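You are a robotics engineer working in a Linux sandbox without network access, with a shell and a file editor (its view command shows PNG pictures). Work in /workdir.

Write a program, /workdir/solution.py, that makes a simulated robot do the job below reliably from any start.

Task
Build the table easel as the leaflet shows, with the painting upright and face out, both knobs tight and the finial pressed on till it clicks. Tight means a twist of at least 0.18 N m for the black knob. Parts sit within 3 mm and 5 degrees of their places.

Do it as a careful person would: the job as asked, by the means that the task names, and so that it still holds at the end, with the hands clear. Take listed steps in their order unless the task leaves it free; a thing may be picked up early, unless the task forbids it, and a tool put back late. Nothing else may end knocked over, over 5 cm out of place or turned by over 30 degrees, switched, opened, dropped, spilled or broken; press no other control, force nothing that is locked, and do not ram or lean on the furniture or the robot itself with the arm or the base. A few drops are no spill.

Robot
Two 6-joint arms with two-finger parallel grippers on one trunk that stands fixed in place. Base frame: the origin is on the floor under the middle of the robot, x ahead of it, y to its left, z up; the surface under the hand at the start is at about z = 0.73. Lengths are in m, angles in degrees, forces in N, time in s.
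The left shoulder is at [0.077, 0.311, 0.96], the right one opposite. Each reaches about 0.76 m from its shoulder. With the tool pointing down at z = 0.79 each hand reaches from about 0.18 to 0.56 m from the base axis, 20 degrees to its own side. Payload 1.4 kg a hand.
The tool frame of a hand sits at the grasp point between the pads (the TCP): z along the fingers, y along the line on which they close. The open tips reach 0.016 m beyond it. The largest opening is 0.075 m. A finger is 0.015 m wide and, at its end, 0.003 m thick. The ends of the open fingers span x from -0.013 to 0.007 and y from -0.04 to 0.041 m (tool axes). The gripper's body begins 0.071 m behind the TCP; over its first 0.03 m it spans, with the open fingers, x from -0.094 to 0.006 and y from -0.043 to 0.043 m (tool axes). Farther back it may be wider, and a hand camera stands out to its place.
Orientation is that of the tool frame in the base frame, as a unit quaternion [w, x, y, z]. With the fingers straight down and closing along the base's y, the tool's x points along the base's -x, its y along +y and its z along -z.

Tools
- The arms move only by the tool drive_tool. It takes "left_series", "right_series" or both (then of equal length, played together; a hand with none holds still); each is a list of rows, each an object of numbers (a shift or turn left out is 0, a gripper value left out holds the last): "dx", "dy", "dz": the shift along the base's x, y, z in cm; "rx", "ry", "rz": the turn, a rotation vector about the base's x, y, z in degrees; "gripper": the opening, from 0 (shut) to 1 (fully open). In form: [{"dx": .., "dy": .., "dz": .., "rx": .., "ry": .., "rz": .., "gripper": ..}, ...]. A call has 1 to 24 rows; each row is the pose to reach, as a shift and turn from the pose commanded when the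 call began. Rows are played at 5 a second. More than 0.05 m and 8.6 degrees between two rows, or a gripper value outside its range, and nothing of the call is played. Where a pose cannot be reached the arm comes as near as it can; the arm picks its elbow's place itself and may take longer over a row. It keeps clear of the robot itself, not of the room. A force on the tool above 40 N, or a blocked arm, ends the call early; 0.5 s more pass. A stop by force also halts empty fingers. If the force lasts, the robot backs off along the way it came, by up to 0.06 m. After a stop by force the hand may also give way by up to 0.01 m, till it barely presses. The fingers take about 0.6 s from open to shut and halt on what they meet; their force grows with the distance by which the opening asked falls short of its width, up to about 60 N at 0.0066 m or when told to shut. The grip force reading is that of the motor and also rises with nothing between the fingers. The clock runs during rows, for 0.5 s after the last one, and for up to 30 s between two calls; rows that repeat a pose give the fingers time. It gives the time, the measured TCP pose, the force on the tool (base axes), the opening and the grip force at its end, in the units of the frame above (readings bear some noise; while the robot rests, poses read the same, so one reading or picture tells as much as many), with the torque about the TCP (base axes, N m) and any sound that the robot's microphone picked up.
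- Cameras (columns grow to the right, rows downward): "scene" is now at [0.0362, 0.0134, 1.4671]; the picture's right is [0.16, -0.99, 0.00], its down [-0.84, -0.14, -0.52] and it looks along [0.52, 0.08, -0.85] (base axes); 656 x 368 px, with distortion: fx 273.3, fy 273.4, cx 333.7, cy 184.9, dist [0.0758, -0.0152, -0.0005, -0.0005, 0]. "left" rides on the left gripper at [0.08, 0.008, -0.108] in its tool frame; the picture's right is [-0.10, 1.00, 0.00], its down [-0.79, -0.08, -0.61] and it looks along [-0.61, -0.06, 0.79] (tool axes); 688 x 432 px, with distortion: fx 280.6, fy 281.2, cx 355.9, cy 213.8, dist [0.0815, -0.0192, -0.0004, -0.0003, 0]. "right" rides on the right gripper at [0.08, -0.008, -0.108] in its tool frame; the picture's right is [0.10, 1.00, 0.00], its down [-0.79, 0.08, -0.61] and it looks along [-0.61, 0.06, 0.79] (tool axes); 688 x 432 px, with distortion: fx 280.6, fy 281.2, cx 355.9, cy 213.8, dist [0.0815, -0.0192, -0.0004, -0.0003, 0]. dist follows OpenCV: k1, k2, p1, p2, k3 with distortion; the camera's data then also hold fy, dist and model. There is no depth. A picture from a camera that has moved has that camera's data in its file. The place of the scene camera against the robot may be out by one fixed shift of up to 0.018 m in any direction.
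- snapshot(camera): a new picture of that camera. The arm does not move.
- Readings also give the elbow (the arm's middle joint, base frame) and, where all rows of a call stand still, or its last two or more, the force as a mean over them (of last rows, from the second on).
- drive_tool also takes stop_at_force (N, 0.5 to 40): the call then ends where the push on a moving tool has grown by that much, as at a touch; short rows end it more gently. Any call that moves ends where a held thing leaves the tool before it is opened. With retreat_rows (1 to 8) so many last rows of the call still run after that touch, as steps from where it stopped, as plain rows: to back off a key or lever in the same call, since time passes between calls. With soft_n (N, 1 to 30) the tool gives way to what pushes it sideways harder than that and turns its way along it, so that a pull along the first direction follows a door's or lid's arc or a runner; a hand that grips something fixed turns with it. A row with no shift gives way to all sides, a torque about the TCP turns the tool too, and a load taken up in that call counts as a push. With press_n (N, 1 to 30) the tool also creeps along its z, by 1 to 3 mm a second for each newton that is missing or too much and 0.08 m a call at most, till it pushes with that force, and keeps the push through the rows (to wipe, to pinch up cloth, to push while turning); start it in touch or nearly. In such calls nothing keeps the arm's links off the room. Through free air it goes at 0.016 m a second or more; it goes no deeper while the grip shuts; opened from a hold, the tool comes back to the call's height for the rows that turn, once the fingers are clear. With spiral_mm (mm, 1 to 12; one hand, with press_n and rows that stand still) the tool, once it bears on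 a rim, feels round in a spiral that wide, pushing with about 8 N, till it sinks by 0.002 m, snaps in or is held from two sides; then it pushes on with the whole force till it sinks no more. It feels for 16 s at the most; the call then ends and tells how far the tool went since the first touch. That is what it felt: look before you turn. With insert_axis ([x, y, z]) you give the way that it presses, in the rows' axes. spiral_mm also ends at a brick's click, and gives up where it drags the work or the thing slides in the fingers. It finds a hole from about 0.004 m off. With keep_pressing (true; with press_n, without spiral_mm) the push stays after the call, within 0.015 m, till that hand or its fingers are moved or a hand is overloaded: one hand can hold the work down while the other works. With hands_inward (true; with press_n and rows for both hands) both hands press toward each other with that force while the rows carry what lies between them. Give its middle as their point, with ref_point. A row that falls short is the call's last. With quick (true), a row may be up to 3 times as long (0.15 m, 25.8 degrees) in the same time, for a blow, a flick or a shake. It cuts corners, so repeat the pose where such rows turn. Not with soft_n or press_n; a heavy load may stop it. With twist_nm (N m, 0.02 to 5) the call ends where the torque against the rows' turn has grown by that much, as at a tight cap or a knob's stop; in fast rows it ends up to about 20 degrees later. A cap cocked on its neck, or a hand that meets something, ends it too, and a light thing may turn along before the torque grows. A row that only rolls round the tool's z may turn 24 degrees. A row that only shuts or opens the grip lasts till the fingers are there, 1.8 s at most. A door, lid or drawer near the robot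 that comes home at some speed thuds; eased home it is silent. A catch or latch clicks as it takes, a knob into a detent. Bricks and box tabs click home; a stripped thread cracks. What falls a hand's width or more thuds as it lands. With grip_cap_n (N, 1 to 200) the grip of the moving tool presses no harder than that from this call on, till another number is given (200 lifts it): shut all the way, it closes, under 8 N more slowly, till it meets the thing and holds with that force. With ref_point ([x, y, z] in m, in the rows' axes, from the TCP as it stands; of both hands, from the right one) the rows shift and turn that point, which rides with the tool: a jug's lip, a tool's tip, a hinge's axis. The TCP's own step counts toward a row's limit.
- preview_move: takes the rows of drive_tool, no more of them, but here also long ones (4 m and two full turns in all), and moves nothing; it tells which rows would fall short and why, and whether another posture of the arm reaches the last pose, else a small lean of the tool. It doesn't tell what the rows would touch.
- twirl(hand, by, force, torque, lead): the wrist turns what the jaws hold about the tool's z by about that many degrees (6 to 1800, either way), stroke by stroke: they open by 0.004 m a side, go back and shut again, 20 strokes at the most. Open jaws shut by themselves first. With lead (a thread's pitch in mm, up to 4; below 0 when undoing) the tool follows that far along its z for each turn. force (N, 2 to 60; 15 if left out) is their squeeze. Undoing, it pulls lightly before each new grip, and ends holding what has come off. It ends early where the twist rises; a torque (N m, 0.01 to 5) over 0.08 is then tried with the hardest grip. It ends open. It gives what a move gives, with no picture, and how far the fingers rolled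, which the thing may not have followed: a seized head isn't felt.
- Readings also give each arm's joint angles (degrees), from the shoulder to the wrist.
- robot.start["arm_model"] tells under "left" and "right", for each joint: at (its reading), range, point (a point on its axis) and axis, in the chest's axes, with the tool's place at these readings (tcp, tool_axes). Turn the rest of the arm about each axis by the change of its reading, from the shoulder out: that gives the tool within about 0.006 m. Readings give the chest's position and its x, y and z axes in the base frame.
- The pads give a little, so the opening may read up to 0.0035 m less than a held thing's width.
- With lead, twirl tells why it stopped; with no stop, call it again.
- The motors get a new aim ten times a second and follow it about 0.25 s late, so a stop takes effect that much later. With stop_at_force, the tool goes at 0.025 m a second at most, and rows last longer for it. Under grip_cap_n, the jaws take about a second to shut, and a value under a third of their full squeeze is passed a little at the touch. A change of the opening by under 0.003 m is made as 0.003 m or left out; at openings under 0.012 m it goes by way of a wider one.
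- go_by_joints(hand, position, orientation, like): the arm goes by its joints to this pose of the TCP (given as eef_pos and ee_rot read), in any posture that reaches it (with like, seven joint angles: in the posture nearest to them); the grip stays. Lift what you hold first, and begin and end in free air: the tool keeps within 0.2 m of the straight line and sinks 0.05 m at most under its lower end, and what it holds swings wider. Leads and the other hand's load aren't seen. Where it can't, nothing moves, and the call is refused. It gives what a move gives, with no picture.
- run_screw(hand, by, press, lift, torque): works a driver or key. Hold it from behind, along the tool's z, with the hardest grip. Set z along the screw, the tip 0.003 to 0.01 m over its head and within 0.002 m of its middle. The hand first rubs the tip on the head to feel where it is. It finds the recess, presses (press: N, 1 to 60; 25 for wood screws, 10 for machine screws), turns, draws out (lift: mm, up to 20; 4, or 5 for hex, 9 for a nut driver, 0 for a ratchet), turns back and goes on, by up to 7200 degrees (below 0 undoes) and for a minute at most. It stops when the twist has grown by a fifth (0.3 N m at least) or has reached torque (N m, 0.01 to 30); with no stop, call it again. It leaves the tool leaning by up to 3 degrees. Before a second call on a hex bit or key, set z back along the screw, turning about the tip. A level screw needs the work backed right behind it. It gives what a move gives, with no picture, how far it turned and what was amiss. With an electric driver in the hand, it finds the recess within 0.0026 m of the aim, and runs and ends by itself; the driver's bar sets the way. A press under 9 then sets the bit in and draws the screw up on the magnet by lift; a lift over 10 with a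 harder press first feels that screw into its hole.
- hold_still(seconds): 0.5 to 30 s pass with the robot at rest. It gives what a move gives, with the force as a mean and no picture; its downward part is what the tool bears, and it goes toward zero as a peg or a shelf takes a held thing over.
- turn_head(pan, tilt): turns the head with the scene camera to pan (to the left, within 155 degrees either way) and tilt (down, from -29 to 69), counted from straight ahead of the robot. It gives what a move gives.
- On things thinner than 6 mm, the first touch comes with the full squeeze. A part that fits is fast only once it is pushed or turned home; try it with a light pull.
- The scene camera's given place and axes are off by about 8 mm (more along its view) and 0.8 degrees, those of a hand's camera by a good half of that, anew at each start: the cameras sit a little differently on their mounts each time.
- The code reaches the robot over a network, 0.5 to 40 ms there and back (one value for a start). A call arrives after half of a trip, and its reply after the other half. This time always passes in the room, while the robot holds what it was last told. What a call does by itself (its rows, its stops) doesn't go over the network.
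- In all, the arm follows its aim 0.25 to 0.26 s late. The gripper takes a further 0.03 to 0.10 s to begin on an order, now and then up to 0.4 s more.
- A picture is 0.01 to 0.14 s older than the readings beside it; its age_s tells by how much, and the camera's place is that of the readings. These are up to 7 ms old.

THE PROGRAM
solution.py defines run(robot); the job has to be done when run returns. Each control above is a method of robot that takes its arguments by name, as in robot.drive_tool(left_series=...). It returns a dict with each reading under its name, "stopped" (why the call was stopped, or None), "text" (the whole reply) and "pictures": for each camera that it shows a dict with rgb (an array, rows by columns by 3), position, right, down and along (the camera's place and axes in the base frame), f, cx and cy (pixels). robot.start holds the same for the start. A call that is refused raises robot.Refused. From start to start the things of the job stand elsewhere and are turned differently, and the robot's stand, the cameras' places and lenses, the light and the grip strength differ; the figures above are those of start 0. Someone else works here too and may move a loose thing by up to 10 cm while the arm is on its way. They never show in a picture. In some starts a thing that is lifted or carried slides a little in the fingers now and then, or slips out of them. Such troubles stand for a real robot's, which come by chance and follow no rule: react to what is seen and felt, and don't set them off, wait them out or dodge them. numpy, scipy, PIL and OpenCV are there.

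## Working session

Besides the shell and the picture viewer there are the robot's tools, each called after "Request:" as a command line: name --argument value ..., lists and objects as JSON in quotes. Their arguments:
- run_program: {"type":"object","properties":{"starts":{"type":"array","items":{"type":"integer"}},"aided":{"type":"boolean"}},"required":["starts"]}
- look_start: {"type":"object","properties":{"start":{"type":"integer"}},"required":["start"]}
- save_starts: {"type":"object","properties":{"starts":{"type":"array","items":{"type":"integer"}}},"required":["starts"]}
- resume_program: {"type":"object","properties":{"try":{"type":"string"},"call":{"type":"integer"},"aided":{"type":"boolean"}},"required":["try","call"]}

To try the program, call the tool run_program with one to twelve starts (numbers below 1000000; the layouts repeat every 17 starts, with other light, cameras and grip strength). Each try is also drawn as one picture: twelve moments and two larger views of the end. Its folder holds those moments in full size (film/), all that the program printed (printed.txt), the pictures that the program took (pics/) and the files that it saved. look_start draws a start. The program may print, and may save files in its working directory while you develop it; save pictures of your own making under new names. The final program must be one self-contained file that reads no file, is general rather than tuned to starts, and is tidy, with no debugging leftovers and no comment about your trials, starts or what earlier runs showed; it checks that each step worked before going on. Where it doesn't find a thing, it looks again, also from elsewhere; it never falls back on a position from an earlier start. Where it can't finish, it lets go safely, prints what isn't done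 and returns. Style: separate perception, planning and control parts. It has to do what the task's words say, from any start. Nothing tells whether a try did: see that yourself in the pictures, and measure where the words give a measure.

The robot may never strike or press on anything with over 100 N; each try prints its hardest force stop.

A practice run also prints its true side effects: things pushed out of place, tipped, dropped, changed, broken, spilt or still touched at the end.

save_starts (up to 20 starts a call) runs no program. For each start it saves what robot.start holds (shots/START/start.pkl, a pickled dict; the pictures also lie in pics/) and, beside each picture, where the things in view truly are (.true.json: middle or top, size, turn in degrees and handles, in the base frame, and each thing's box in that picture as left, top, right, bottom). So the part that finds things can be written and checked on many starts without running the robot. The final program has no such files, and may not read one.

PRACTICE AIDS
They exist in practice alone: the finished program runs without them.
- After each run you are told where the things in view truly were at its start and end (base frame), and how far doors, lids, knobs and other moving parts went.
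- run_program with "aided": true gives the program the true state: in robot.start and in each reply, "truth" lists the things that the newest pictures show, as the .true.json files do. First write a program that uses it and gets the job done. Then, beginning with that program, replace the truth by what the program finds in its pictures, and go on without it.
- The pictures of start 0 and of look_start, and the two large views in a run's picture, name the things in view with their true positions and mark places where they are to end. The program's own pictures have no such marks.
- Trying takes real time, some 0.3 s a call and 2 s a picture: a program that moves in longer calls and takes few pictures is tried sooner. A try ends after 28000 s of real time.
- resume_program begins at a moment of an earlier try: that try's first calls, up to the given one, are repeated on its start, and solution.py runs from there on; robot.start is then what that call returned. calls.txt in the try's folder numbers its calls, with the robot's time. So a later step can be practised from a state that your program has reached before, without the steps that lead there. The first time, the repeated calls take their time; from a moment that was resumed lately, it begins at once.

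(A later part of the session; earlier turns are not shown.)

```bash
cd /workdir/dev; cat src/m_fitting.py
```

```text
# ======================================================================
# Control, part 4: fitting a held part into its place
# ======================================================================

HOVER = 6 * MM
# The pegs slope, and creep backward while the uprights are worked on. So they are set a little forward.
PEG_LEAD = 0.6 * MM


class Fitting:
    """One step of the leaflet, from the moment at which a hand holds the part the right way."""

    tap = 0.0

    def __init__(self, handling, step, thing, hand=None):
        self.handling, self.world, self.rig, self.planner = handling, handling.world, handling.rig, handling.planner
        self.step, self.thing, self.hand = step, thing, hand or thing.holder
        self.watcher = self.world.other(self.hand)
        self.base = self.world.one("base")
        self.hosts = [self.world.at(host) for host in step.hosts]
        self.marks, self.seen, self.open_grasp, self.aside = step.tips, set(), None, np.eye(4)

    @property
    def grasp(self):
        """The tool's pose in the part's axes, also while the fingers are open round it."""
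        return inverse(self.thing.local) if self.thing.holder else self.open_grasp

    def part_at(self, height):
        """Where the part belongs at that height over its place, as its hosts now stand."""
        poses = np.array([host.pose @ inverse(host.place.place) @ self.step.lifted(height) for host in self.hosts])
        if len(poses) == 1:
            return poses[0]
        ends = transform_each(poses, self.step.tips)
        return frame(poses[:, :3, 2].sum(0), ends[1] - ends[0], ends.mean(0)) @ shift(*-self.step.tips.mean(0))

    def tool_at(self, height, spin=0.0):
        return self.aside @ self.part_at(height) @ turn_z(spin) @ self.grasp

    @property
    def out(self):
        return unit(self.part_at(1.0)[:3, 3] - self.part_at(0.0)[:3, 3])

    @property
    def tip_heights(self):
        return (apply(self.thing.pose, self.step.tips) - apply(self.part_at(0), self.step.tips)) @ self.out

    @property
    def height(self):
        return self.tip_heights.max()

    @property
    def offsets(self):
        """How far each mark on the part is beside its way."""
        off = apply(self.thing.pose, self.marks) - apply(self.part_at(self.height), self.marks)
        return off - np.outer(off @ self.out, self.out)

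    def report(self, tag):  # DEV
        R = self.world.at(STEPS[0]).pose[:3, :3] @ EASEL[:3, :3]  # DEV
        note("  %s height %.1f off" % (tag, self.height * 1e3), (self.offsets @ R * 1e3).round(1).tolist(), "rot", (R.T @ self.thing.pose[:3, :3] @ step_between(self.part_at(0), self.thing.pose)[3:] / DEG).round(1), "sd %.2f" % (self.doubt_measure()(self.world.cov) * 1e3), "F", self.rig.reply[self.hand.name + "_wrist_force"], "base", (self.base.pose[:2, 3] * 1e3).round(), round(heading(self.base.pose) / DEG))  # DEV

    def doubt_measure(self):
        """A function that tells from a covariance how well the marks are known against the hosts."""
        slopes = np.concatenate([
            self.world.slope(self.thing, host, frame(self.out, (0.6, 0.7, 0.4), mark))[:3] * [[1], [1], [0.5]]
            for host, mark in zip(itertools.cycle(self.hosts), apply(self.thing.pose, self.marks))])
        return lambda covariance: math.sqrt(np.trace(slopes @ covariance @ slopes.T) / len(self.marks))

    def doubt_share(self, hand):
        """The share of the doubt that a good picture would leave, taken from where a hand is."""
        doubt = self.doubt_measure()
        return doubt(View(self.world, hand.lens, hand.camera).promise([self.thing] + self.hosts)) / doubt(self.world.cov)

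    def glance(self):
        """Looks with each camera that can tell something from where it is."""
        for hand in (self.hand, self.watcher):
            if self.doubt_share(hand) < 0.85:
                self.seen |= self.handling.look(hand, [self.thing] + self.hosts)
        self.report("seen")  # DEV

    def sweep(self):
        """Some poses that the working hand goes through."""
        heights = np.linspace(0, self.step.travel + STAND_OFF, 2 + int(self.step.travel / 0.05))
        return [self.tool_at(0) @ shift(z=-BACK_OFF)] + [self.tool_at(height) for height in heights]

    def inspect(self, enough):
        """Takes the other hand round till its pictures show the part well enough against its hosts.

        A place whose picture has told much less than it promised is not tried again.
        """
        nodes, doubt, shunned = [self.thing] + self.hosts, self.doubt_measure(), []
        for _ in range(3):
            if doubt(self.world.cov) < enough:
                break
            if self.doubt_share(self.watcher) < 0.55:
                shunned.append(self.watcher.camera.pose[:3, 3])
            postures = [] if self.grasp is None else self.hand.frames_for(np.array(self.sweep()))
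            sweep = [pair for frames in postures if np.all(np.isfinite(frames)) for pair in arm_shapes(frames, self.hand.opening)]
            marks = apply(self.thing.pose, self.marks)
            space = self.planner.space(arm=self.hand, more=sweep)
            posture, left = self.planner.best_outlook(self.watcher, nodes, [marks.mean(0), *marks], doubt, space, shunned)
            note("  outlook %.2f -> %.2f" % (doubt(self.world.cov) * 1e3, left * 1e3))  # DEV
            if left > doubt(self.world.cov) or posture is self.watcher.q:
                break
            with contextlib.suppress(Stopped):
                self.handling.go(self.watcher, posture)
            self.seen |= self.handling.look(self.watcher, nodes)
            self.report("seen")  # DEV

    def push_of(self, force):
        """The force and torque at the tool that push the part along its way."""
        along = -self.hand.pose[:3, :3].T @ self.out * force
        return np.r_[along, np.cross(apply(inverse(self.grasp), self.step.tips).mean(0), along)]

    def move(self, height, speed=0.025, force=0.0, free=False):
        """Leads the part along its way. A slanted wrist gives way to one side under a push, unless it is told the force."""
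        astray = not free and np.linalg.norm(self.offsets, axis=1).max() > 1.5 * MM and self.height < self.step.travel
        self.rig.line(self.hand, self.tool_at(height), speed, [self.tool_at(self.height + 0.5 * MM)] * int(astray),
                      push=self.push_of(force), free=free)
        self.report("move to %.1f:" % (height * 1e3))  # DEV

    def review(self, enough=math.inf):
        """Looks again after a touch: the part may sit otherwise in the fingers, and the base may have shifted."""
        self.handling.shake(self.hand, 0.45, 0.7)
        self.world.loosen(self.base, on_a_level(self.base.pose, 0.3, 0.2))
        self.glance()
        self.inspect(enough)

    def approach(self):
        travel = self.step.travel
        self.handling.make_room(self.hand, self.sweep())
        self.handling.go(self.hand, self.hand.joints_to_reach(self.tool_at(travel + STAND_OFF)))
        if self.step.kind.name == "painting":
            self.handling.examine(self.thing)
        self.move(travel + 2 * HOVER, free=True)
        self.glance()
        self.inspect(0.45 * MM)
        if self.seen.isdisjoint(self.hosts):
            raise Missing(self.base)
        if self.thing not in self.seen:
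            raise Missing(self.thing)

    def enter(self, depth):
        """Taps till the part goes in; the later taps feel round in a spiral."""
        travel = self.step.travel
        for count in range(10):
            across = (frame(self.out, (0.6, 0.7, 0.4)) @ turn_z(count * 137 * DEG))[:3, 0]
            self.aside = shift(*across * np.clip(0.3 * (count - 1), 0, 1) * MM)
            self.move(travel + HOVER, free=True)
            if np.linalg.norm(self.offsets, axis=1).max() > 2.5 * MM:
                self.move(travel + 0.6 * HOVER, free=True)
            for deeper in (0, 5 * MM, 10 * MM):
                self.move(travel - depth - deeper, force=self.tap)
                self.review()
                if self.height < travel - 0.6 * depth:
                    self.aside = np.eye(4)
                    return
                self.inspect(0.6 * MM)
                if self.height > travel - 0.8 * MM or np.abs(self.offsets).max() > 2.5 * MM:
                    break
            self.move(travel + 2 * HOVER, free=True)
            if count >= 2:
                self.review(0.45 * MM)
        raise Setback(f"the {self.step.name} does not go in")

    def work_in(self, force):
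        """Rocks a part that binds about its tips, pushing it on a little; then eases off."""
        start = self.height
        pivot = frame(self.step.out, (0.6, 0.7, 0.4), apply(self.step.lifted(0), self.step.tips).mean(0))
        pivot = inverse(self.step.lifted(0)) @ pivot
        lean = min(2.5 * DEG, 2.5 * MM / np.linalg.norm(self.grasp[:3, 3] - pivot[:3, 3]))
        tools = [self.part_at(start - 3 * MM * t) @ pivot @ turn(lean * math.sin(math.pi * t) * (X * math.cos(a) + Y * math.sin(a)))
                 @ inverse(pivot) @ self.grasp for t, a in zip(np.linspace(0, 1, 20), np.arange(20) * 50 * DEG)]
        self.rig.follow(self.hand, self.hand.joints_to_reach(np.array(tools)), self.push_of(force), free=False)
        self.report("worked %d" % force)  # DEV
        self.move(self.height)

    def slide_home(self):
        self.move(-2 * MM, 0.05)
        for force in (3, 5, 5, 8, 8, 12, 12, 16, 16, 0):
            self.review(1.0 * MM)
            if self.tip_heights.min() < (1.2 if force < 8 else 1.8) * MM and self.height < 4 * MM:
                return
            before = self.height
            self.work_in(force)
            if before - self.height > 2 * MM and self.height > 3 * MM:
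                self.move(-2 * MM, 0.03)
        raise Setback(f"the {self.step.name} does not go home")

    def placed_at(self, height):
        """The pose in which the part would rest at that height."""
        return self.part_at(height) @ inverse(self.step.lifted(0)) @ self.step.place

    def leave_at(self, height, covariance):
        """From now on the part counts as a piece of the easel."""
        self.world.put(self.thing, self.placed_at(height), covariance, self.base, self.base)
        self.thing.place = self.step

    def let_go(self, height=0.0):
        """Opens the hand, and makes sure that the part stays."""
        self.leave_at(height, spread(1.5, 0.7))
        self.open_grasp = None
        self.handling.open_and_withdraw(self.hand, self.thing.width)
        self.seen = self.handling.look(self.hand, [self.thing]) | self.handling.look(self.watcher, [self.thing])
        self.inspect(1.0 * MM)
        note("  placed", six(step_between(self.base.pose @ EASEL @ self.step.place, self.thing.pose)), self.world.misplacement(self.step) * 1e3)  # DEV
        if self.thing not in self.seen and self.is_gone(max(height, 0.3 * self.step.travel)):
            raise Missing(self.thing)

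    def is_gone(self, highest):
        """Looks for a part anywhere from its place up to some height; tells whether that way is in view, and empty."""
        heights = np.r_[np.arange(0, highest + 5 * MM, 6 * MM), (-6 * MM, -12 * MM) * (self.step.kind.name == "peg")]
        doubt = spread_at(self.thing.pose, frame(self.out, (0.6, 0.7, 0.4), self.thing.middle), spread((1, 1, 3), 1.5))
        in_view = False
        for hand in (self.hand, self.watcher):
            view = View(self.world, self.rig.picture(hand.name), hand.camera)
            view.check([thing for thing in self.world.things if thing.root is self.base and thing is not self.thing])
            merits = view.merits_at(self.thing, [inverse(self.thing.pose) @ self.placed_at(height) for height in heights], doubt)
            note("  on its way", merits.round(2))  # DEV
            if merits.max() > 0.62:
                self.leave_at(heights[merits.argmax()], doubt)
                view.match([self.thing])
                self.seen.add(self.thing)
                return False
            in_view |= merits[0] > 0
        return in_view

    def break_off(self, setback):
        """After a setback, a part that is well in is left there, and one that is not is drawn clear."""
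        if not self.thing.holder or np.abs(self.offsets).max() > 8 * MM or self.height > self.step.travel + STAND_OFF:
            return
        easel_lost = isinstance(setback, Missing) and setback.thing is self.base
        if isinstance(setback, Slipped) or self.height < self.step.travel - 5 * MM and not easel_lost:
            self.let_go(max(self.height, 0.0))
            raise Setback(str(setback))
        self.rig.line(self.hand, shift(*self.out * (self.step.travel + STAND_OFF - self.height)) @ self.hand.pose, 0.03, free=False)

    def put_in(self):
        self.approach()
        self.enter(min(7 * MM, self.step.travel))

    def finish(self):
        self.slide_home()
        self.let_go()

    def run(self, is_in=False):
        self.handling.attempt = self.hand, self.tool_at(0)
        try:
            if not is_in:
                self.put_in()
            self.finish()
        except Setback as setback:
            self.break_off(setback)
            raise


class Pegging(Fitting):
    """A peg has no stop, so it is slid to its depth by eye. If it binds or the hand lacks room, it is left part way in."""

    tap = 0.5

    def __init__(self, *arguments):
        super().__init__(*arguments)
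        self.marks = np.r_[self.step.tips, -0.7 * self.step.tips]

    @property
    def deepest(self):
        """How far in the hand can take the peg without touching the easel, for the peg may have pivoted between the pads."""
        heights = PEG_LEAD + np.arange(18) * MM
        easel = Space([(thing.shape, thing.pose) for thing in self.world.things if thing.place])
        balls = place_balls(np.array([self.tool_at(height) for height in heights]), hand_balls(self.thing.width))
        return heights[np.argmax(easel.clearance(balls) > 0.5 * MM)]

    def slide_home(self):
        stalls = 0
        for _ in range(10):
            before = self.height
            way = np.clip(self.deepest - before, -10 * MM, 4 * MM)
            self.move(before + way, 0.015, force=-np.clip(way / (6 * MM), -1.0, 1.0))
            self.review(0.8 * MM)
            if abs(self.height - self.deepest) < 0.9 * MM:
                return
            stalls = stalls + 1 if (self.height - before) / way < 0.35 else 0
            if stalls >= 2 and self.height < self.step.travel - 12 * MM:
                break
        if self.height > self.step.travel - 12 * MM:
            raise Setback(f"the {self.step.name} binds")
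        self.move(self.height + 2 * MM, 0.015)

    def finish(self):
        self.slide_home()
        self.let_go(self.height)


def way_home(world, step):
    """The shift, in its own axes, that would bring a step's part to where it is wanted."""
    return -world.misplacement(step) - Z * PEG_LEAD * (step.kind.name == "peg")


class Nudging(Fitting):
    """Pushes a peg or the painting along to its place with the shut fingertips, bit by bit and by eye."""

    def __init__(self, handling, step, thing):
        way = thing.kind.slide * (thing.kind.slide @ way_home(handling.world, step))
        hand, touch = handling.planner.best_nudge(thing, way)
        super().__init__(handling, step, thing, hand)
        self.open_grasp, self.toward = touch, unit(way)

    @property
    def rest(self):
        return way_home(self.world, self.step) @ self.toward

    @property
    def advance(self):
        """How far the fingertips are beyond the end of the part as it is believed."""
        return ((inverse(self.thing.pose) @ self.hand.pose - self.grasp) @ FINGERTIP)[:3, 3] @ self.toward

    def tool_beyond(self, advance):
        return self.thing.pose @ shift(*advance * self.toward) @ self.grasp

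    def sweep(self):
        return [self.tool_beyond(-RUN_UP) @ shift(z=-BACK_OFF), self.tool_beyond(-RUN_UP), self.tool_beyond(self.rest)]

    def push_along(self):
        """The soft arm gives way, so each push is aimed a little farther beyond the place than the last."""
        extra = -1.2 * MM
        for _ in range(8):
            before, rest = self.advance, self.rest
            self.rig.line(self.hand, self.tool_beyond(rest + extra), 0.01, free=False)
            pushed = max(self.advance - max(before, 0.0), 0.0)
            self.thing.local = self.thing.local @ shift(*pushed * self.toward)
            self.world.loosen(self.thing, spread(0.2 + 1.5 * self.thing.kind.slide, 0.3))
            self.review(0.45 * MM)
            note("  nudged: rest %.1f -> %.1f, advance %.1f -> %.1f, pushed %.1f" % (rest / MM, self.rest / MM, before / MM, self.advance / MM, pushed / MM))  # DEV
            if self.rest < 0.9 * MM:
                return
            extra = max(self.advance - 0.3 * MM, extra + min(0.6 * self.rest, 1.3 * MM))
        raise Setback(f"the {self.step.name} does not slide")

    def run(self):
        self.handling.attempt = self.hand, self.tool_beyond(0.0)
        self.handling.make_room(self.hand, self.sweep())
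        self.handling.go(self.hand, self.hand.joints_to_reach(self.sweep()[0]), 0.0)
        try:
            for gap in (RUN_UP, 5 * MM):
                self.handling.look(self.hand, [self.thing])
                self.rig.line(self.hand, self.tool_beyond(-gap), 0.03, free=False)
            self.handling.look(self.hand, [self.thing])
            self.push_along()
        finally:
            entry, start, _ = self.sweep()
            self.rig.line(self.hand, entry, via=[start], free=False)


class Pressing(Fitting):
    """The finial is pushed on till it clicks."""

    def __init__(self, *arguments):
        super().__init__(*arguments)
        self.clicks_before = self.rig.clicks

    def put_in(self):
        self.approach()
        self.enter(4 * MM)

    def finish(self):
        for force in (3, 3, 8, 14, 19, 23, 27, 31, 35):
            height = self.height
            self.move(max(height - 5 * MM, -MM), 0.003, force)
            self.move(min(height, max(self.height, 0.0)))
            self.review()
            if self.rig.clicks > self.clicks_before:
                self.thing.fast = True
                return self.let_go()
        raise Setback("the finial does not click")


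# ======================================================================
# Control, part 5: screwing the knobs on
# ======================================================================

THREAD_PITCH = 1.0 * MM
SPIN_STEP = 7.5 * DEG


class Turning(Fitting):
    """Strokes about a stud's axis, along which the tool need not lie."""

    def spins(self):
        """The longest clockwise series of spins that the arm can go through."""
        spins = -np.arange(96) * SPIN_STEP
        postures = self.hand.joints_to_reach(np.array([self.tool_at(self.step.travel / 2, spin) for spin in spins]))
        good = joint_room(postures) > 7 * DEG
        if self.thing.holder:
            above = np.array([self.tool_at(self.step.travel + STAND_OFF, spin) for spin in spins])
            good &= joint_room(self.hand.joints_to_reach(above)) > 1.5 * DEG
        balls = arm_balls(self.hand.frames_at(postures[good]), hand_balls(self.thing.width + TAKING_SLACK))
        good[good] = self.planner.space(without=self.thing).clearance(balls) > 3 * MM
        runs = [list(run) for is_good, run in itertools.groupby(range(len(spins)), good.item) if is_good]
        if max(map(len, runs), default=0) < 5:
            raise Setback(f"the {self.hand.name} hand has no room to turn the {self.step.name}")
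        return spins[max(runs, key=len)[:26]]

    def sweep(self):
        return [self.tool_at(self.step.travel / 2, spin) for spin in self.spins()[::-3]] + super().sweep()

    def stroke(self, start, end, height, per_row=SPIN_STEP, **options):
        tools = [self.tool_at(height, start + t * (end - start)) for t in eased(abs(end - start) / per_row)]
        self.rig.follow(self.hand, self.hand.joints_to_reach(np.array(tools)), free=False, **options)
        note("  stroke %d" % ((end - start) / DEG), six(step_between(self.part_at(height) @ turn_z(end), self.hand.pose @ inverse(self.grasp))), "T %.2f" % self.torque, self.hand.opening)  # DEV

    @property
    def torque(self):
        """How hard the knob holds against the hand, with the arm's own friction."""
        return np.dot(self.rig.reply[f"{self.hand.name}_torque"], self.out)


class Threading(Turning):
    """Sets a knob on its stud and gives it a first stroke, so that it stays there."""

    def put_in(self):
        spins = self.spins()
        self.world.relabel(self.thing, turn_z(-spins[0]))
        self.approach()
        travel, end = self.step.travel, spins[-1] - spins[0]
        for _ in range(6):
            self.move(travel + HOVER, free=True)
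            self.move(travel - 4 * MM, force=0.5)
            self.review(0.5 * MM)
            if np.linalg.norm(self.offsets) < (2.5 * MM if self.height < travel - MM else 1.9 * MM):
                self.stroke(0, end, travel - 3.5 * MM, 6 * DEG, push=self.push_of(1.0))
                self.review(0.5 * MM)
                if abs(self.height - (travel - 2.5 * MM)) < 1.8 * MM and np.abs(self.offsets).max() < 1.5 * MM:
                    return
                self.stroke(end, 0, travel + 3 * MM, twist_nm=0.25)
            self.move(travel + 2 * HOVER, free=True)
        raise Setback(f"the {self.step.name} does not take the thread")

    def finish(self):
        self.let_go(self.height)


class Tightening(Turning):
    """Turns a knob that sits on its stud till it is tight."""

    TIGHT = 0.26
    # The hand keeps the frame leaning back in its slots, for rocking it walks the pegs out.
    LEAN = 1.2 * MM

    def __init__(self, handling, step, thing):
        hand, grasp, _ = handling.planner.best_finisher(thing)
        super().__init__(handling, step, thing, hand)
        self.open_grasp, self.free_torques, self.turned = grasp, [0.17], 0.0
        self.aside = shift(*(self.base.pose @ EASEL)[:3, 1] * self.LEAN)

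    @property
    def spin(self):
        return heading(inverse(self.part_at(0)) @ self.hand.pose @ inverse(self.grasp))

    @property
    def twist(self):
        """By how much the torque is over that of the knob's free turning."""
        return self.torque - np.median(self.free_torques)

    def turn_on(self, start, end, per_row):
        """Turns the gripped knob; tells whether it met with resistance."""
        try:
            self.stroke(start, end, self.height - 0.5 * MM, per_row, opening=0.0, twist_nm=0.22)
            resisted = self.twist > self.TIGHT / 2
        except Stopped:
            note("  ", __import__("sys").exc_info()[1], "T %.2f" % self.torque)  # DEV
            resisted = True
        if abs(self.hand.opening - self.thing.width) > 4 * MM:
            raise Setback(f"the fingers slid off the {self.step.name}")
        angle = (start - end) / 2 - wrap(self.spin - (start + end) / 2)
        self.turned += max(angle, 10 * DEG)
        self.free_torques += [] if resisted else [self.torque]
        self.thing.local = self.thing.local @ shift(z=-THREAD_PITCH * angle / (2 * math.pi))
        self.world.loosen(self.thing, spread((0.1, 0.1, 0.07), 0.1))
        return resisted

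    def is_tight(self):
        """Turns on a little, slowly: the knob must hold against that."""
        start = self.spin
        for angle in (2.5, 4.5, 6.5, 9):
            self.stroke(self.spin, start - angle * DEG, self.height, 1.5 * DEG)
            if self.twist > self.TIGHT:
                return True
        return False

    def screw_down(self, spins):
        """A tight knob takes the whole easel along, so near the seat the strokes are made slowly and in short pieces."""
        for count in itertools.count():
            self.stroke(spins.mean() + wrap(self.spin - spins.mean()), spins[0], self.height, opening=self.thing.width + TAKING_SLACK)
            if count % 3 == 0:
                self.review()
            piece, per_row = (65 * DEG, SPIN_STEP) if self.height > 2.8 * MM else (24 * DEG, 3.5 * DEG)
            for start, end in itertools.pairwise(np.linspace(spins[0], spins[-1], 1 + math.ceil(np.ptp(spins) / piece))):
                if self.turn_on(start, end, per_row) and self.is_tight():
                    return
            if self.turned > 9 * 2 * math.pi:
                raise Setback(f"the {self.step.name} does not come tight")

    def leave(self):
        """Lets go and looks: the easel may have turned about the stud."""
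        self.handling.open_and_withdraw(self.hand, self.thing.width + 5 * MM)
        self.world.loosen(self.base, spread_at(self.base.pose, pose(None, self.thing.middle), spread((2, 2, 0), (0, 0, 3))))
        self.world.loosen(self.thing, spread((0.1, 0.1, 1.2), 0.1))
        self.handling.look(self.hand, [self.thing])
        self.review(0.4 * MM)

    def run(self):
        self.handling.attempt = self.hand, self.tool_at(0)
        spins = self.spins()
        entries = np.array([self.tool_at(self.height, spin) @ shift(z=-BACK_OFF) for spin in spins])
        entry = np.argmax(joint_room(self.hand.rough_joints(entries)))
        note("spins", spins[[0, -1]] / DEG, self.hand.name, "tilt", angle_between(self.grasp[:3, 2], -Z) / DEG, self.grasp[:3, 3] * 1e3)  # DEV
        self.handling.park(self.watcher)
        self.handling.go(self.hand, self.hand.joints_to_reach(entries[entry]), self.thing.width + TAKING_SLACK)
        self.glance()
        try:
            self.rig.line(self.hand, self.tool_at(self.height, spins[entry]))
            self.screw_down(spins)
        finally:
            self.leave()
        collars = [collar.middle for collar in self.world.all("collar") if collar.known]
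        over_collar = np.linalg.norm(collars - self.thing.pose[:3, 3], axis=1).min() - 4.5 * MM
        if min(self.height, over_collar) > 2.5 * MM:
            raise Setback(f"the {self.step.name} binds above its seat")
        self.thing.fast = True


FITTINGS = {"peg": Pegging, "knob": Threading, "finial": Pressing}
```

```bash
cd /workdir/dev; cat src/c1_parts.py src/c3_steps.py
```

```text
# ======================================================================
# The easel's parts: their shapes, how they rest, and where to grip them
# ======================================================================

TABLE_Z = 0.73
PITCH = 66
# The frame of the easel in that of its base: on top of the beam, z along the bars, -y to the front.
EASEL = shift(0, 7.4 * MM, 47.3 * MM) @ turn_x(-10 * DEG)


def at_mm(x=0.0, y=0.0, z=0.0):
    return shift(x * MM, y * MM, z * MM)


@dataclass(eq=False)
class Kind:
    """What is known of one kind of part.

    It may be put down in the first `steady` ones of its `rests`. Each grip is (middle in mm, closing axis, width in mm, cost).
    `hooks` are points (mm), in a hole or under a face, by which the fingertips can drag it. If it can slide at its place,
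    `ends` are the two points (mm) at which to push it to and fro.
    """
    name: str
    shape: Shape
    rests: list = field(default_factory=lambda: [np.eye(4)])
    twins: list = field(default_factory=lambda: [np.eye(4)])
    is_round: bool = False
    grips: list = field(default_factory=list)
    hooks: list = field(default_factory=list)
    ends: list = field(default_factory=list)
    mass: float = 0.0
    steady: int = 1
    squeeze: float = 0.02

    def __post_init__(self):
        self.balls = self.shape.balls()
        self.rests = [self.set_down(rest) for rest in self.rests]

    @property
    def lies_flat(self):
        return self.name in ("base", "tray", "board")

    @property
    def passable(self):
        """Whether two hands can hold it at once."""
        return self.shape.radius > 18 * MM and self.mass < 0.3

    @property
    def slide(self):
        """The axis along which it can slide at its place; zero if there is none."""
        return unit(np.subtract(*self.ends[::-1])) if self.ends else np.zeros(3)

    def fills(self, opening, width):
        """Whether fingers that were shut on that width of the part have halted on it."""
        return -min(4.5 * MM, 0.6 * self.squeeze) < opening - width < 3 * MM

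    def set_down(self, T):
        """That attitude, with the middle over the origin and the lowest point at z = 0."""
        middle = apply(T, self.shape.middle)
        return shift(-middle[0], -middle[1], -apply(T, self.shape.corners)[:, 2].min()) @ T

    def alike(self, step=15 * DEG):
        """The motions that leave the part looking as it did."""
        spins = [turn_z(a) for a in np.arange(0, 2 * math.pi - 1e-6, step)] if self.is_round else [np.eye(4)]
        return np.array([twin @ spin for twin in self.twins for spin in spins])

    def ways_round(self):
        """The motions, beginning with none, that leave the part's outline much the same, though not its details."""
        size, heart, ways = np.ptp(self.shape.skin, axis=0), shift(*self.shape.heart), [np.eye(4)]
        for R in Rotation.create_group("O").as_matrix():
            is_new = np.abs(np.array(ways)[:, None, :3, :3] @ self.alike()[:, :3, :3] - R).max((2, 3)).min() > 0.1
            if is_new and np.all(np.abs(R) @ size > 0.7 * size) and not self.lies_flat:
                ways.append(heart @ pose(R) @ inverse(heart))
        return np.array(ways)


def make_base():
    shape = Shape().block(200, 170, 0, 13.6, colour="walnut", ends=(0.3, 0.5), trust=0.6)
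    shape.label(rectangle(100.4, 14.3, 13.9, 0, -66), "brass").paint(None, (-53, -76, 10), (53, -56, 15))
    shape.block(188, 42, -42, 0, colour="beech", at=EASEL, ends=(0, 1))
    for x, width in ((-PITCH, 22.4), (0, 26.3), (PITCH, 22.4)):
        shape.slot(width, 16.3, -32, 0, x, at=EASEL, open_ends=(False, True))
    grips = [(apply(EASEL, (x * MM, 0, -13 * MM)) / MM, EASEL[:3, 1], 42, abs(x) / 25) for x in range(-40, 41, 20)]
    return Kind("base", shape, grips=grips, mass=0.45)


def make_bar(name, width, length, tip_diameter, total):
    shape = Shape().body([rectangle(width - 3, 12.8, 0), rectangle(width, 15.8, 3), rectangle(width, 15.8, length - 6.7),
                          rectangle(width - 6.1, 10, length)], "beech")
    if name == "upright":
        shape.bore(10.3, -7.9, 7.9, at=at_mm(z=54) @ turn_x(90 * DEG))
    shape.lathe([(length, tip_diameter), (total - 1.2, tip_diameter), (total, tip_diameter - 2.4)], ends=(0, 1))
    grips = [((0, 0, z), axis, across, abs(z - 105) / 50)
             for z in range(75, 181, 15) for axis, across in ((X, width), (Y, 16))]
    return Kind(name, shape,
                rests=[turn_x(90 * DEG), turn_y(90 * DEG)], twins=[np.eye(4), turn_z(math.pi)], grips=grips, mass=0.06, steady=2)


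def make_peg():
    shape = Shape().lathe([(-24, 6.6), (-22.5, 9.6), (22.5, 9.6), (24, 6.6)], colour="walnut", crisp_ends=True)
    grips = [((0, 0, z), X, 9.7, cost) for z, cost in ((-21, 0.4), (-18, 0), (-14, 0), (0, 0))]
    return Kind("peg", shape, rests=[turn_x(90 * DEG)],
                twins=[np.eye(4), turn_x(math.pi)], is_round=True, grips=grips, ends=[(0, 0, -24), (0, 0, 24)])


def make_ledge():
    shape = Shape().block(188, 50, 0, 13.8, y=-8, colour="beech", ends=(1, [1, 1, 1, 0]))
    for x, width in ((-PITCH, 23.2), (0, 27.2), (PITCH, 23.2)):
        shape.slot(width, 17.2, 0, 13.8, x)
    shape.block(188, 6, 13.8, 20.5, y=-30, ends=(0, 1), trust=0.6)
    grips = [((x, -8, 8), Y, 50, abs(x) / 40) for x in range(-60, 61, 20)]
    grips += [((x, -28, 10.3), Z, 20.6, 0.3 + abs(x) / 40) for x in range(-60, 61, 30)]
    grips += [((x, 6, 7), Z, 14, 0.8) for x in (-33, 33)]
    return Kind("ledge", shape, rests=[np.eye(4), turn_x(90 * DEG), turn_x(-90 * DEG), turn_x(171 * DEG)],
                grips=grips, hooks=[(x, 0, 7) for x in (-PITCH, 0, PITCH)], mass=0.08, steady=3)


def make_painting():
    shape = Shape().block(170, 15.7, 0, 110, colour="canvas", ends=(0.3, 1))
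    shape.paint(None, (-86, -9, -1), (86, -7.5, 111))
    shape.paint("sky", (-86, -9, 80), (30, -7.5, 108)).paint("field", (-86, -9, 2), (86, -7.5, 32))
    grips = [((x, 0, 99), Y, 16, abs(x) / 50) for x in range(-70, 71, 14)]
    grips += [((x, 0, z), Y, 16, 2.0) for x in (-74, 74) for z in (30, 55, 80)]
    grips += [((x, 0, 11), Y, 16, 2.0) for x in (-40, 0, 40)]
    return Kind("painting", shape, rests=[np.eye(4), turn_x(-90 * DEG), turn_x(90 * DEG)],
                grips=grips, hooks=[(0, -3, 55), (0, 3, 55)], ends=[(-85, 0, 30), (85, 0, 30)], mass=0.06, squeeze=4 * MM)


def make_holder():
    shape = Shape().block(47.8, 49.8, 0, 13.8, y=-8, colour="walnut", ends=([1, 1, 1, 0], 1)).slot(27.2, 17.2, 0, 13.8)
    shape.block(47.5, 5.8, -5.8, 0, y=-30, ends=(1, 0), trust=0.6)
    grips = [((0, y, 7), X, 48, abs(y + 8) / 30) for y in (-22, -8, 6)]
    grips += [((x, -8, 7), Y, 50, abs(x) / 30) for x in (-12, 0, 12)]
    return Kind("holder", shape,
                rests=[turn_y(math.pi), turn_x(-8 * DEG), turn_x(90 * DEG), turn_y(90 * DEG), turn_y(-90 * DEG)],
                grips=grips, hooks=[(0, 0, 7)], mass=0.02, steady=5)


def make_rail():
    shape = Shape().block(172, 31.9, -6.9, 6.9, colour="beech").slot(27.2, 17.2, -6.9, 6.9)
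    shape.bore(7.3, -6.9, 6.9, PITCH).bore(7.3, -6.9, 6.9, -PITCH)
    grips = [((x, 0, 0), Y, 32, x / 40) for x in (0, 20, 40, 60)] + [((x, 0, 0), Z, 14, 1.0) for x in (33,)]
    return Kind("rail", shape, rests=[np.eye(4), turn_x(90 * DEG)],
                twins=[np.eye(4), turn_z(math.pi), turn_x(math.pi), turn_y(math.pi)], grips=grips, hooks=[(0, 0, 0)], mass=0.05)


def make_collar():
    shape = Shape().lathe([(-4.5, 19.9), (4.5, 19.9)], colour="brass").bore(6.7, -4.5, 4.5)
    return Kind("collar", shape, rests=[np.eye(4), turn_x(90 * DEG)],
                twins=[np.eye(4), turn_x(math.pi)], is_round=True,
                grips=[((0, 0, z), X, 20, z / 5) for z in (0, 1.5, 3)] + [((0, 0, 0), Z, 9, 1.0)], mass=0.02)


def make_knob():
    shape = Shape().lathe([(0, 25.7), (1, 27.7), (14.5, 27.7), (15.5, 25.7)], colour="black").bore(6, 0, 10, open_ends=(True, False))
    return Kind("knob", shape, rests=[np.eye(4), turn_x(math.pi), turn_x(90 * DEG)],
                is_round=True, grips=[((0, 0, 8), X, 28, 0), ((0, 0, 8), Z, 16, 1.0)], mass=0.01, steady=2)


def make_finial():
    shape = Shape().lathe([(0, 18), (11.6, 18), (13.9, 13.9)], colour="walnut", ends=(1, 0))
    shape.lathe([(13.9, 13.9), (22, 23.4), (27.2, 23.4), (30.6, 19.7), (36.8, 4.3)], colour="walnut", ends=(0, 1))
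    return Kind("finial", shape, rests=[np.eye(4), turn_x(82 * DEG)],
                is_round=True, grips=[((0, 0, 24.5), X, 23.6, 0), ((0, 0, 6), X, 18, 0.2)], mass=0.01, steady=2)


def make_tray():
    shape = Shape().block(300, 290, 0, 5.9, colour="birch", ends=(0.3, 1))
    for y in (-35, 35):
        shape.block(300, 9.8, 5.9, 14, y=y, ends=(0, 1), trust=0.4)
    return Kind("tray", shape, twins=[np.eye(4), turn_z(math.pi)])


def make_board():
    """The fittings board, with the pegs' cradles at -y and the painting's blocks at +x."""
    shape = Shape().block(280, 290, 0, 5.8, colour="birch", ends=(0.3, 1))
    for x, (side, width, top) in itertools.product((-100, -50), ((-7, 3, 19), (0, 11, 14), (7, 3, 19))):
        shape.block(width, 20, 5.8, top, x + side, -100, trust=0)
    for y, side in itertools.product((-45, 45), (-12, 12)):
        shape.block(6, 20, 5.8, 34, 100 + side, y, trust=0)
    return Kind("board", shape)


KINDS = {kind.name: kind for kind in (
    make_base(), make_bar("upright", 22, 219, 5.8, 250), make_bar("mast", 26, 241, 8, 252), make_peg(), make_ledge(),
    make_painting(), make_holder(), make_rail(), make_collar(), make_knob(), make_finial(), make_tray(), make_board())}
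# Where the board's cradles and blocks hold a part.
SEATS = {"peg": [at_mm(x, -100, 19) @ turn_x(90 * DEG) for x in (-100, -50)],
         "painting": [at_mm(100, 0, 6) @ turn_z(side * 90 * DEG) for side in (-1, 1)]}
HOW_MANY = {name: 2 if name in ("upright", "peg", "collar", "knob") else 1 for name in KINDS}


# ======================================================================
# The leaflet: which part goes where, in the easel's axes
# ======================================================================

@dataclass(eq=False)
class Step:
    """A part comes from direction `out`; its `tips` meet the `hosts`, and `travel` later it is let go at `release`."""
    name: str
    kind: Kind
    place: np.ndarray
    hosts: tuple = ()
    travel: float = 0.0
    tips: np.ndarray = None
    out: np.ndarray = None
    release: np.ndarray = None

    def lifted(self, height):
        return shift(*self.out * height) @ (self.place if self.release is None else self.release)


def leaflet():
    steps = [Step("base", KINDS["base"], inverse(EASEL))]

    def add(name, place, hosts, travel, tips=((0, 0, 0),), out=Z):
        steps.append(Step(name, KINDS[name.split()[-1]], place, tuple(hosts), travel * MM, np.multiply(tips, MM), out))
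        return steps[-1]

    sides = {"left": -PITCH, "right": PITCH}
    mast = add("mast", at_mm(z=-32), steps[:1], 32)
    uprights = [add(f"{side} upright", at_mm(x, 0, -32), steps[:1], 32) for side, x in sides.items()]
    for (side, x), upright in zip(sides.items(), uprights):
        add(f"{side} peg", at_mm(x, 0, 22) @ turn_x(-90 * DEG), [upright], 32, [(0, 0, 24)], -Y)
    ledge = add("ledge", at_mm(z=27), uprights, 193, [(x, 0, 0) for x in sides.values()])
    painting = add("painting", at_mm(0, -16, 41), [ledge], 7, [(-85, -8, 0), (85, -8, 0)])
    painting.release = at_mm(0, -25, 41) @ turn_x(10 * DEG) @ at_mm(0, 8, 0)
    add("holder", at_mm(z=151), [mast], 69)
    add("rail", at_mm(z=194), uprights, 31, [(x, 0, -7) for x in sides.values()])
    for (side, x), upright in zip(sides.items(), uprights):
        add(f"{side} collar", at_mm(x, 0, 205.5), [upright], 17, [(0, 0, -4.5)])
    for (side, x), upright in zip(sides.items(), uprights):
        add(f"{side} knob", at_mm(x, 0, 210), [upright], 8)
    add("finial", at_mm(z=209), [mast], 11)
    return steps


STEPS = leaflet()
```

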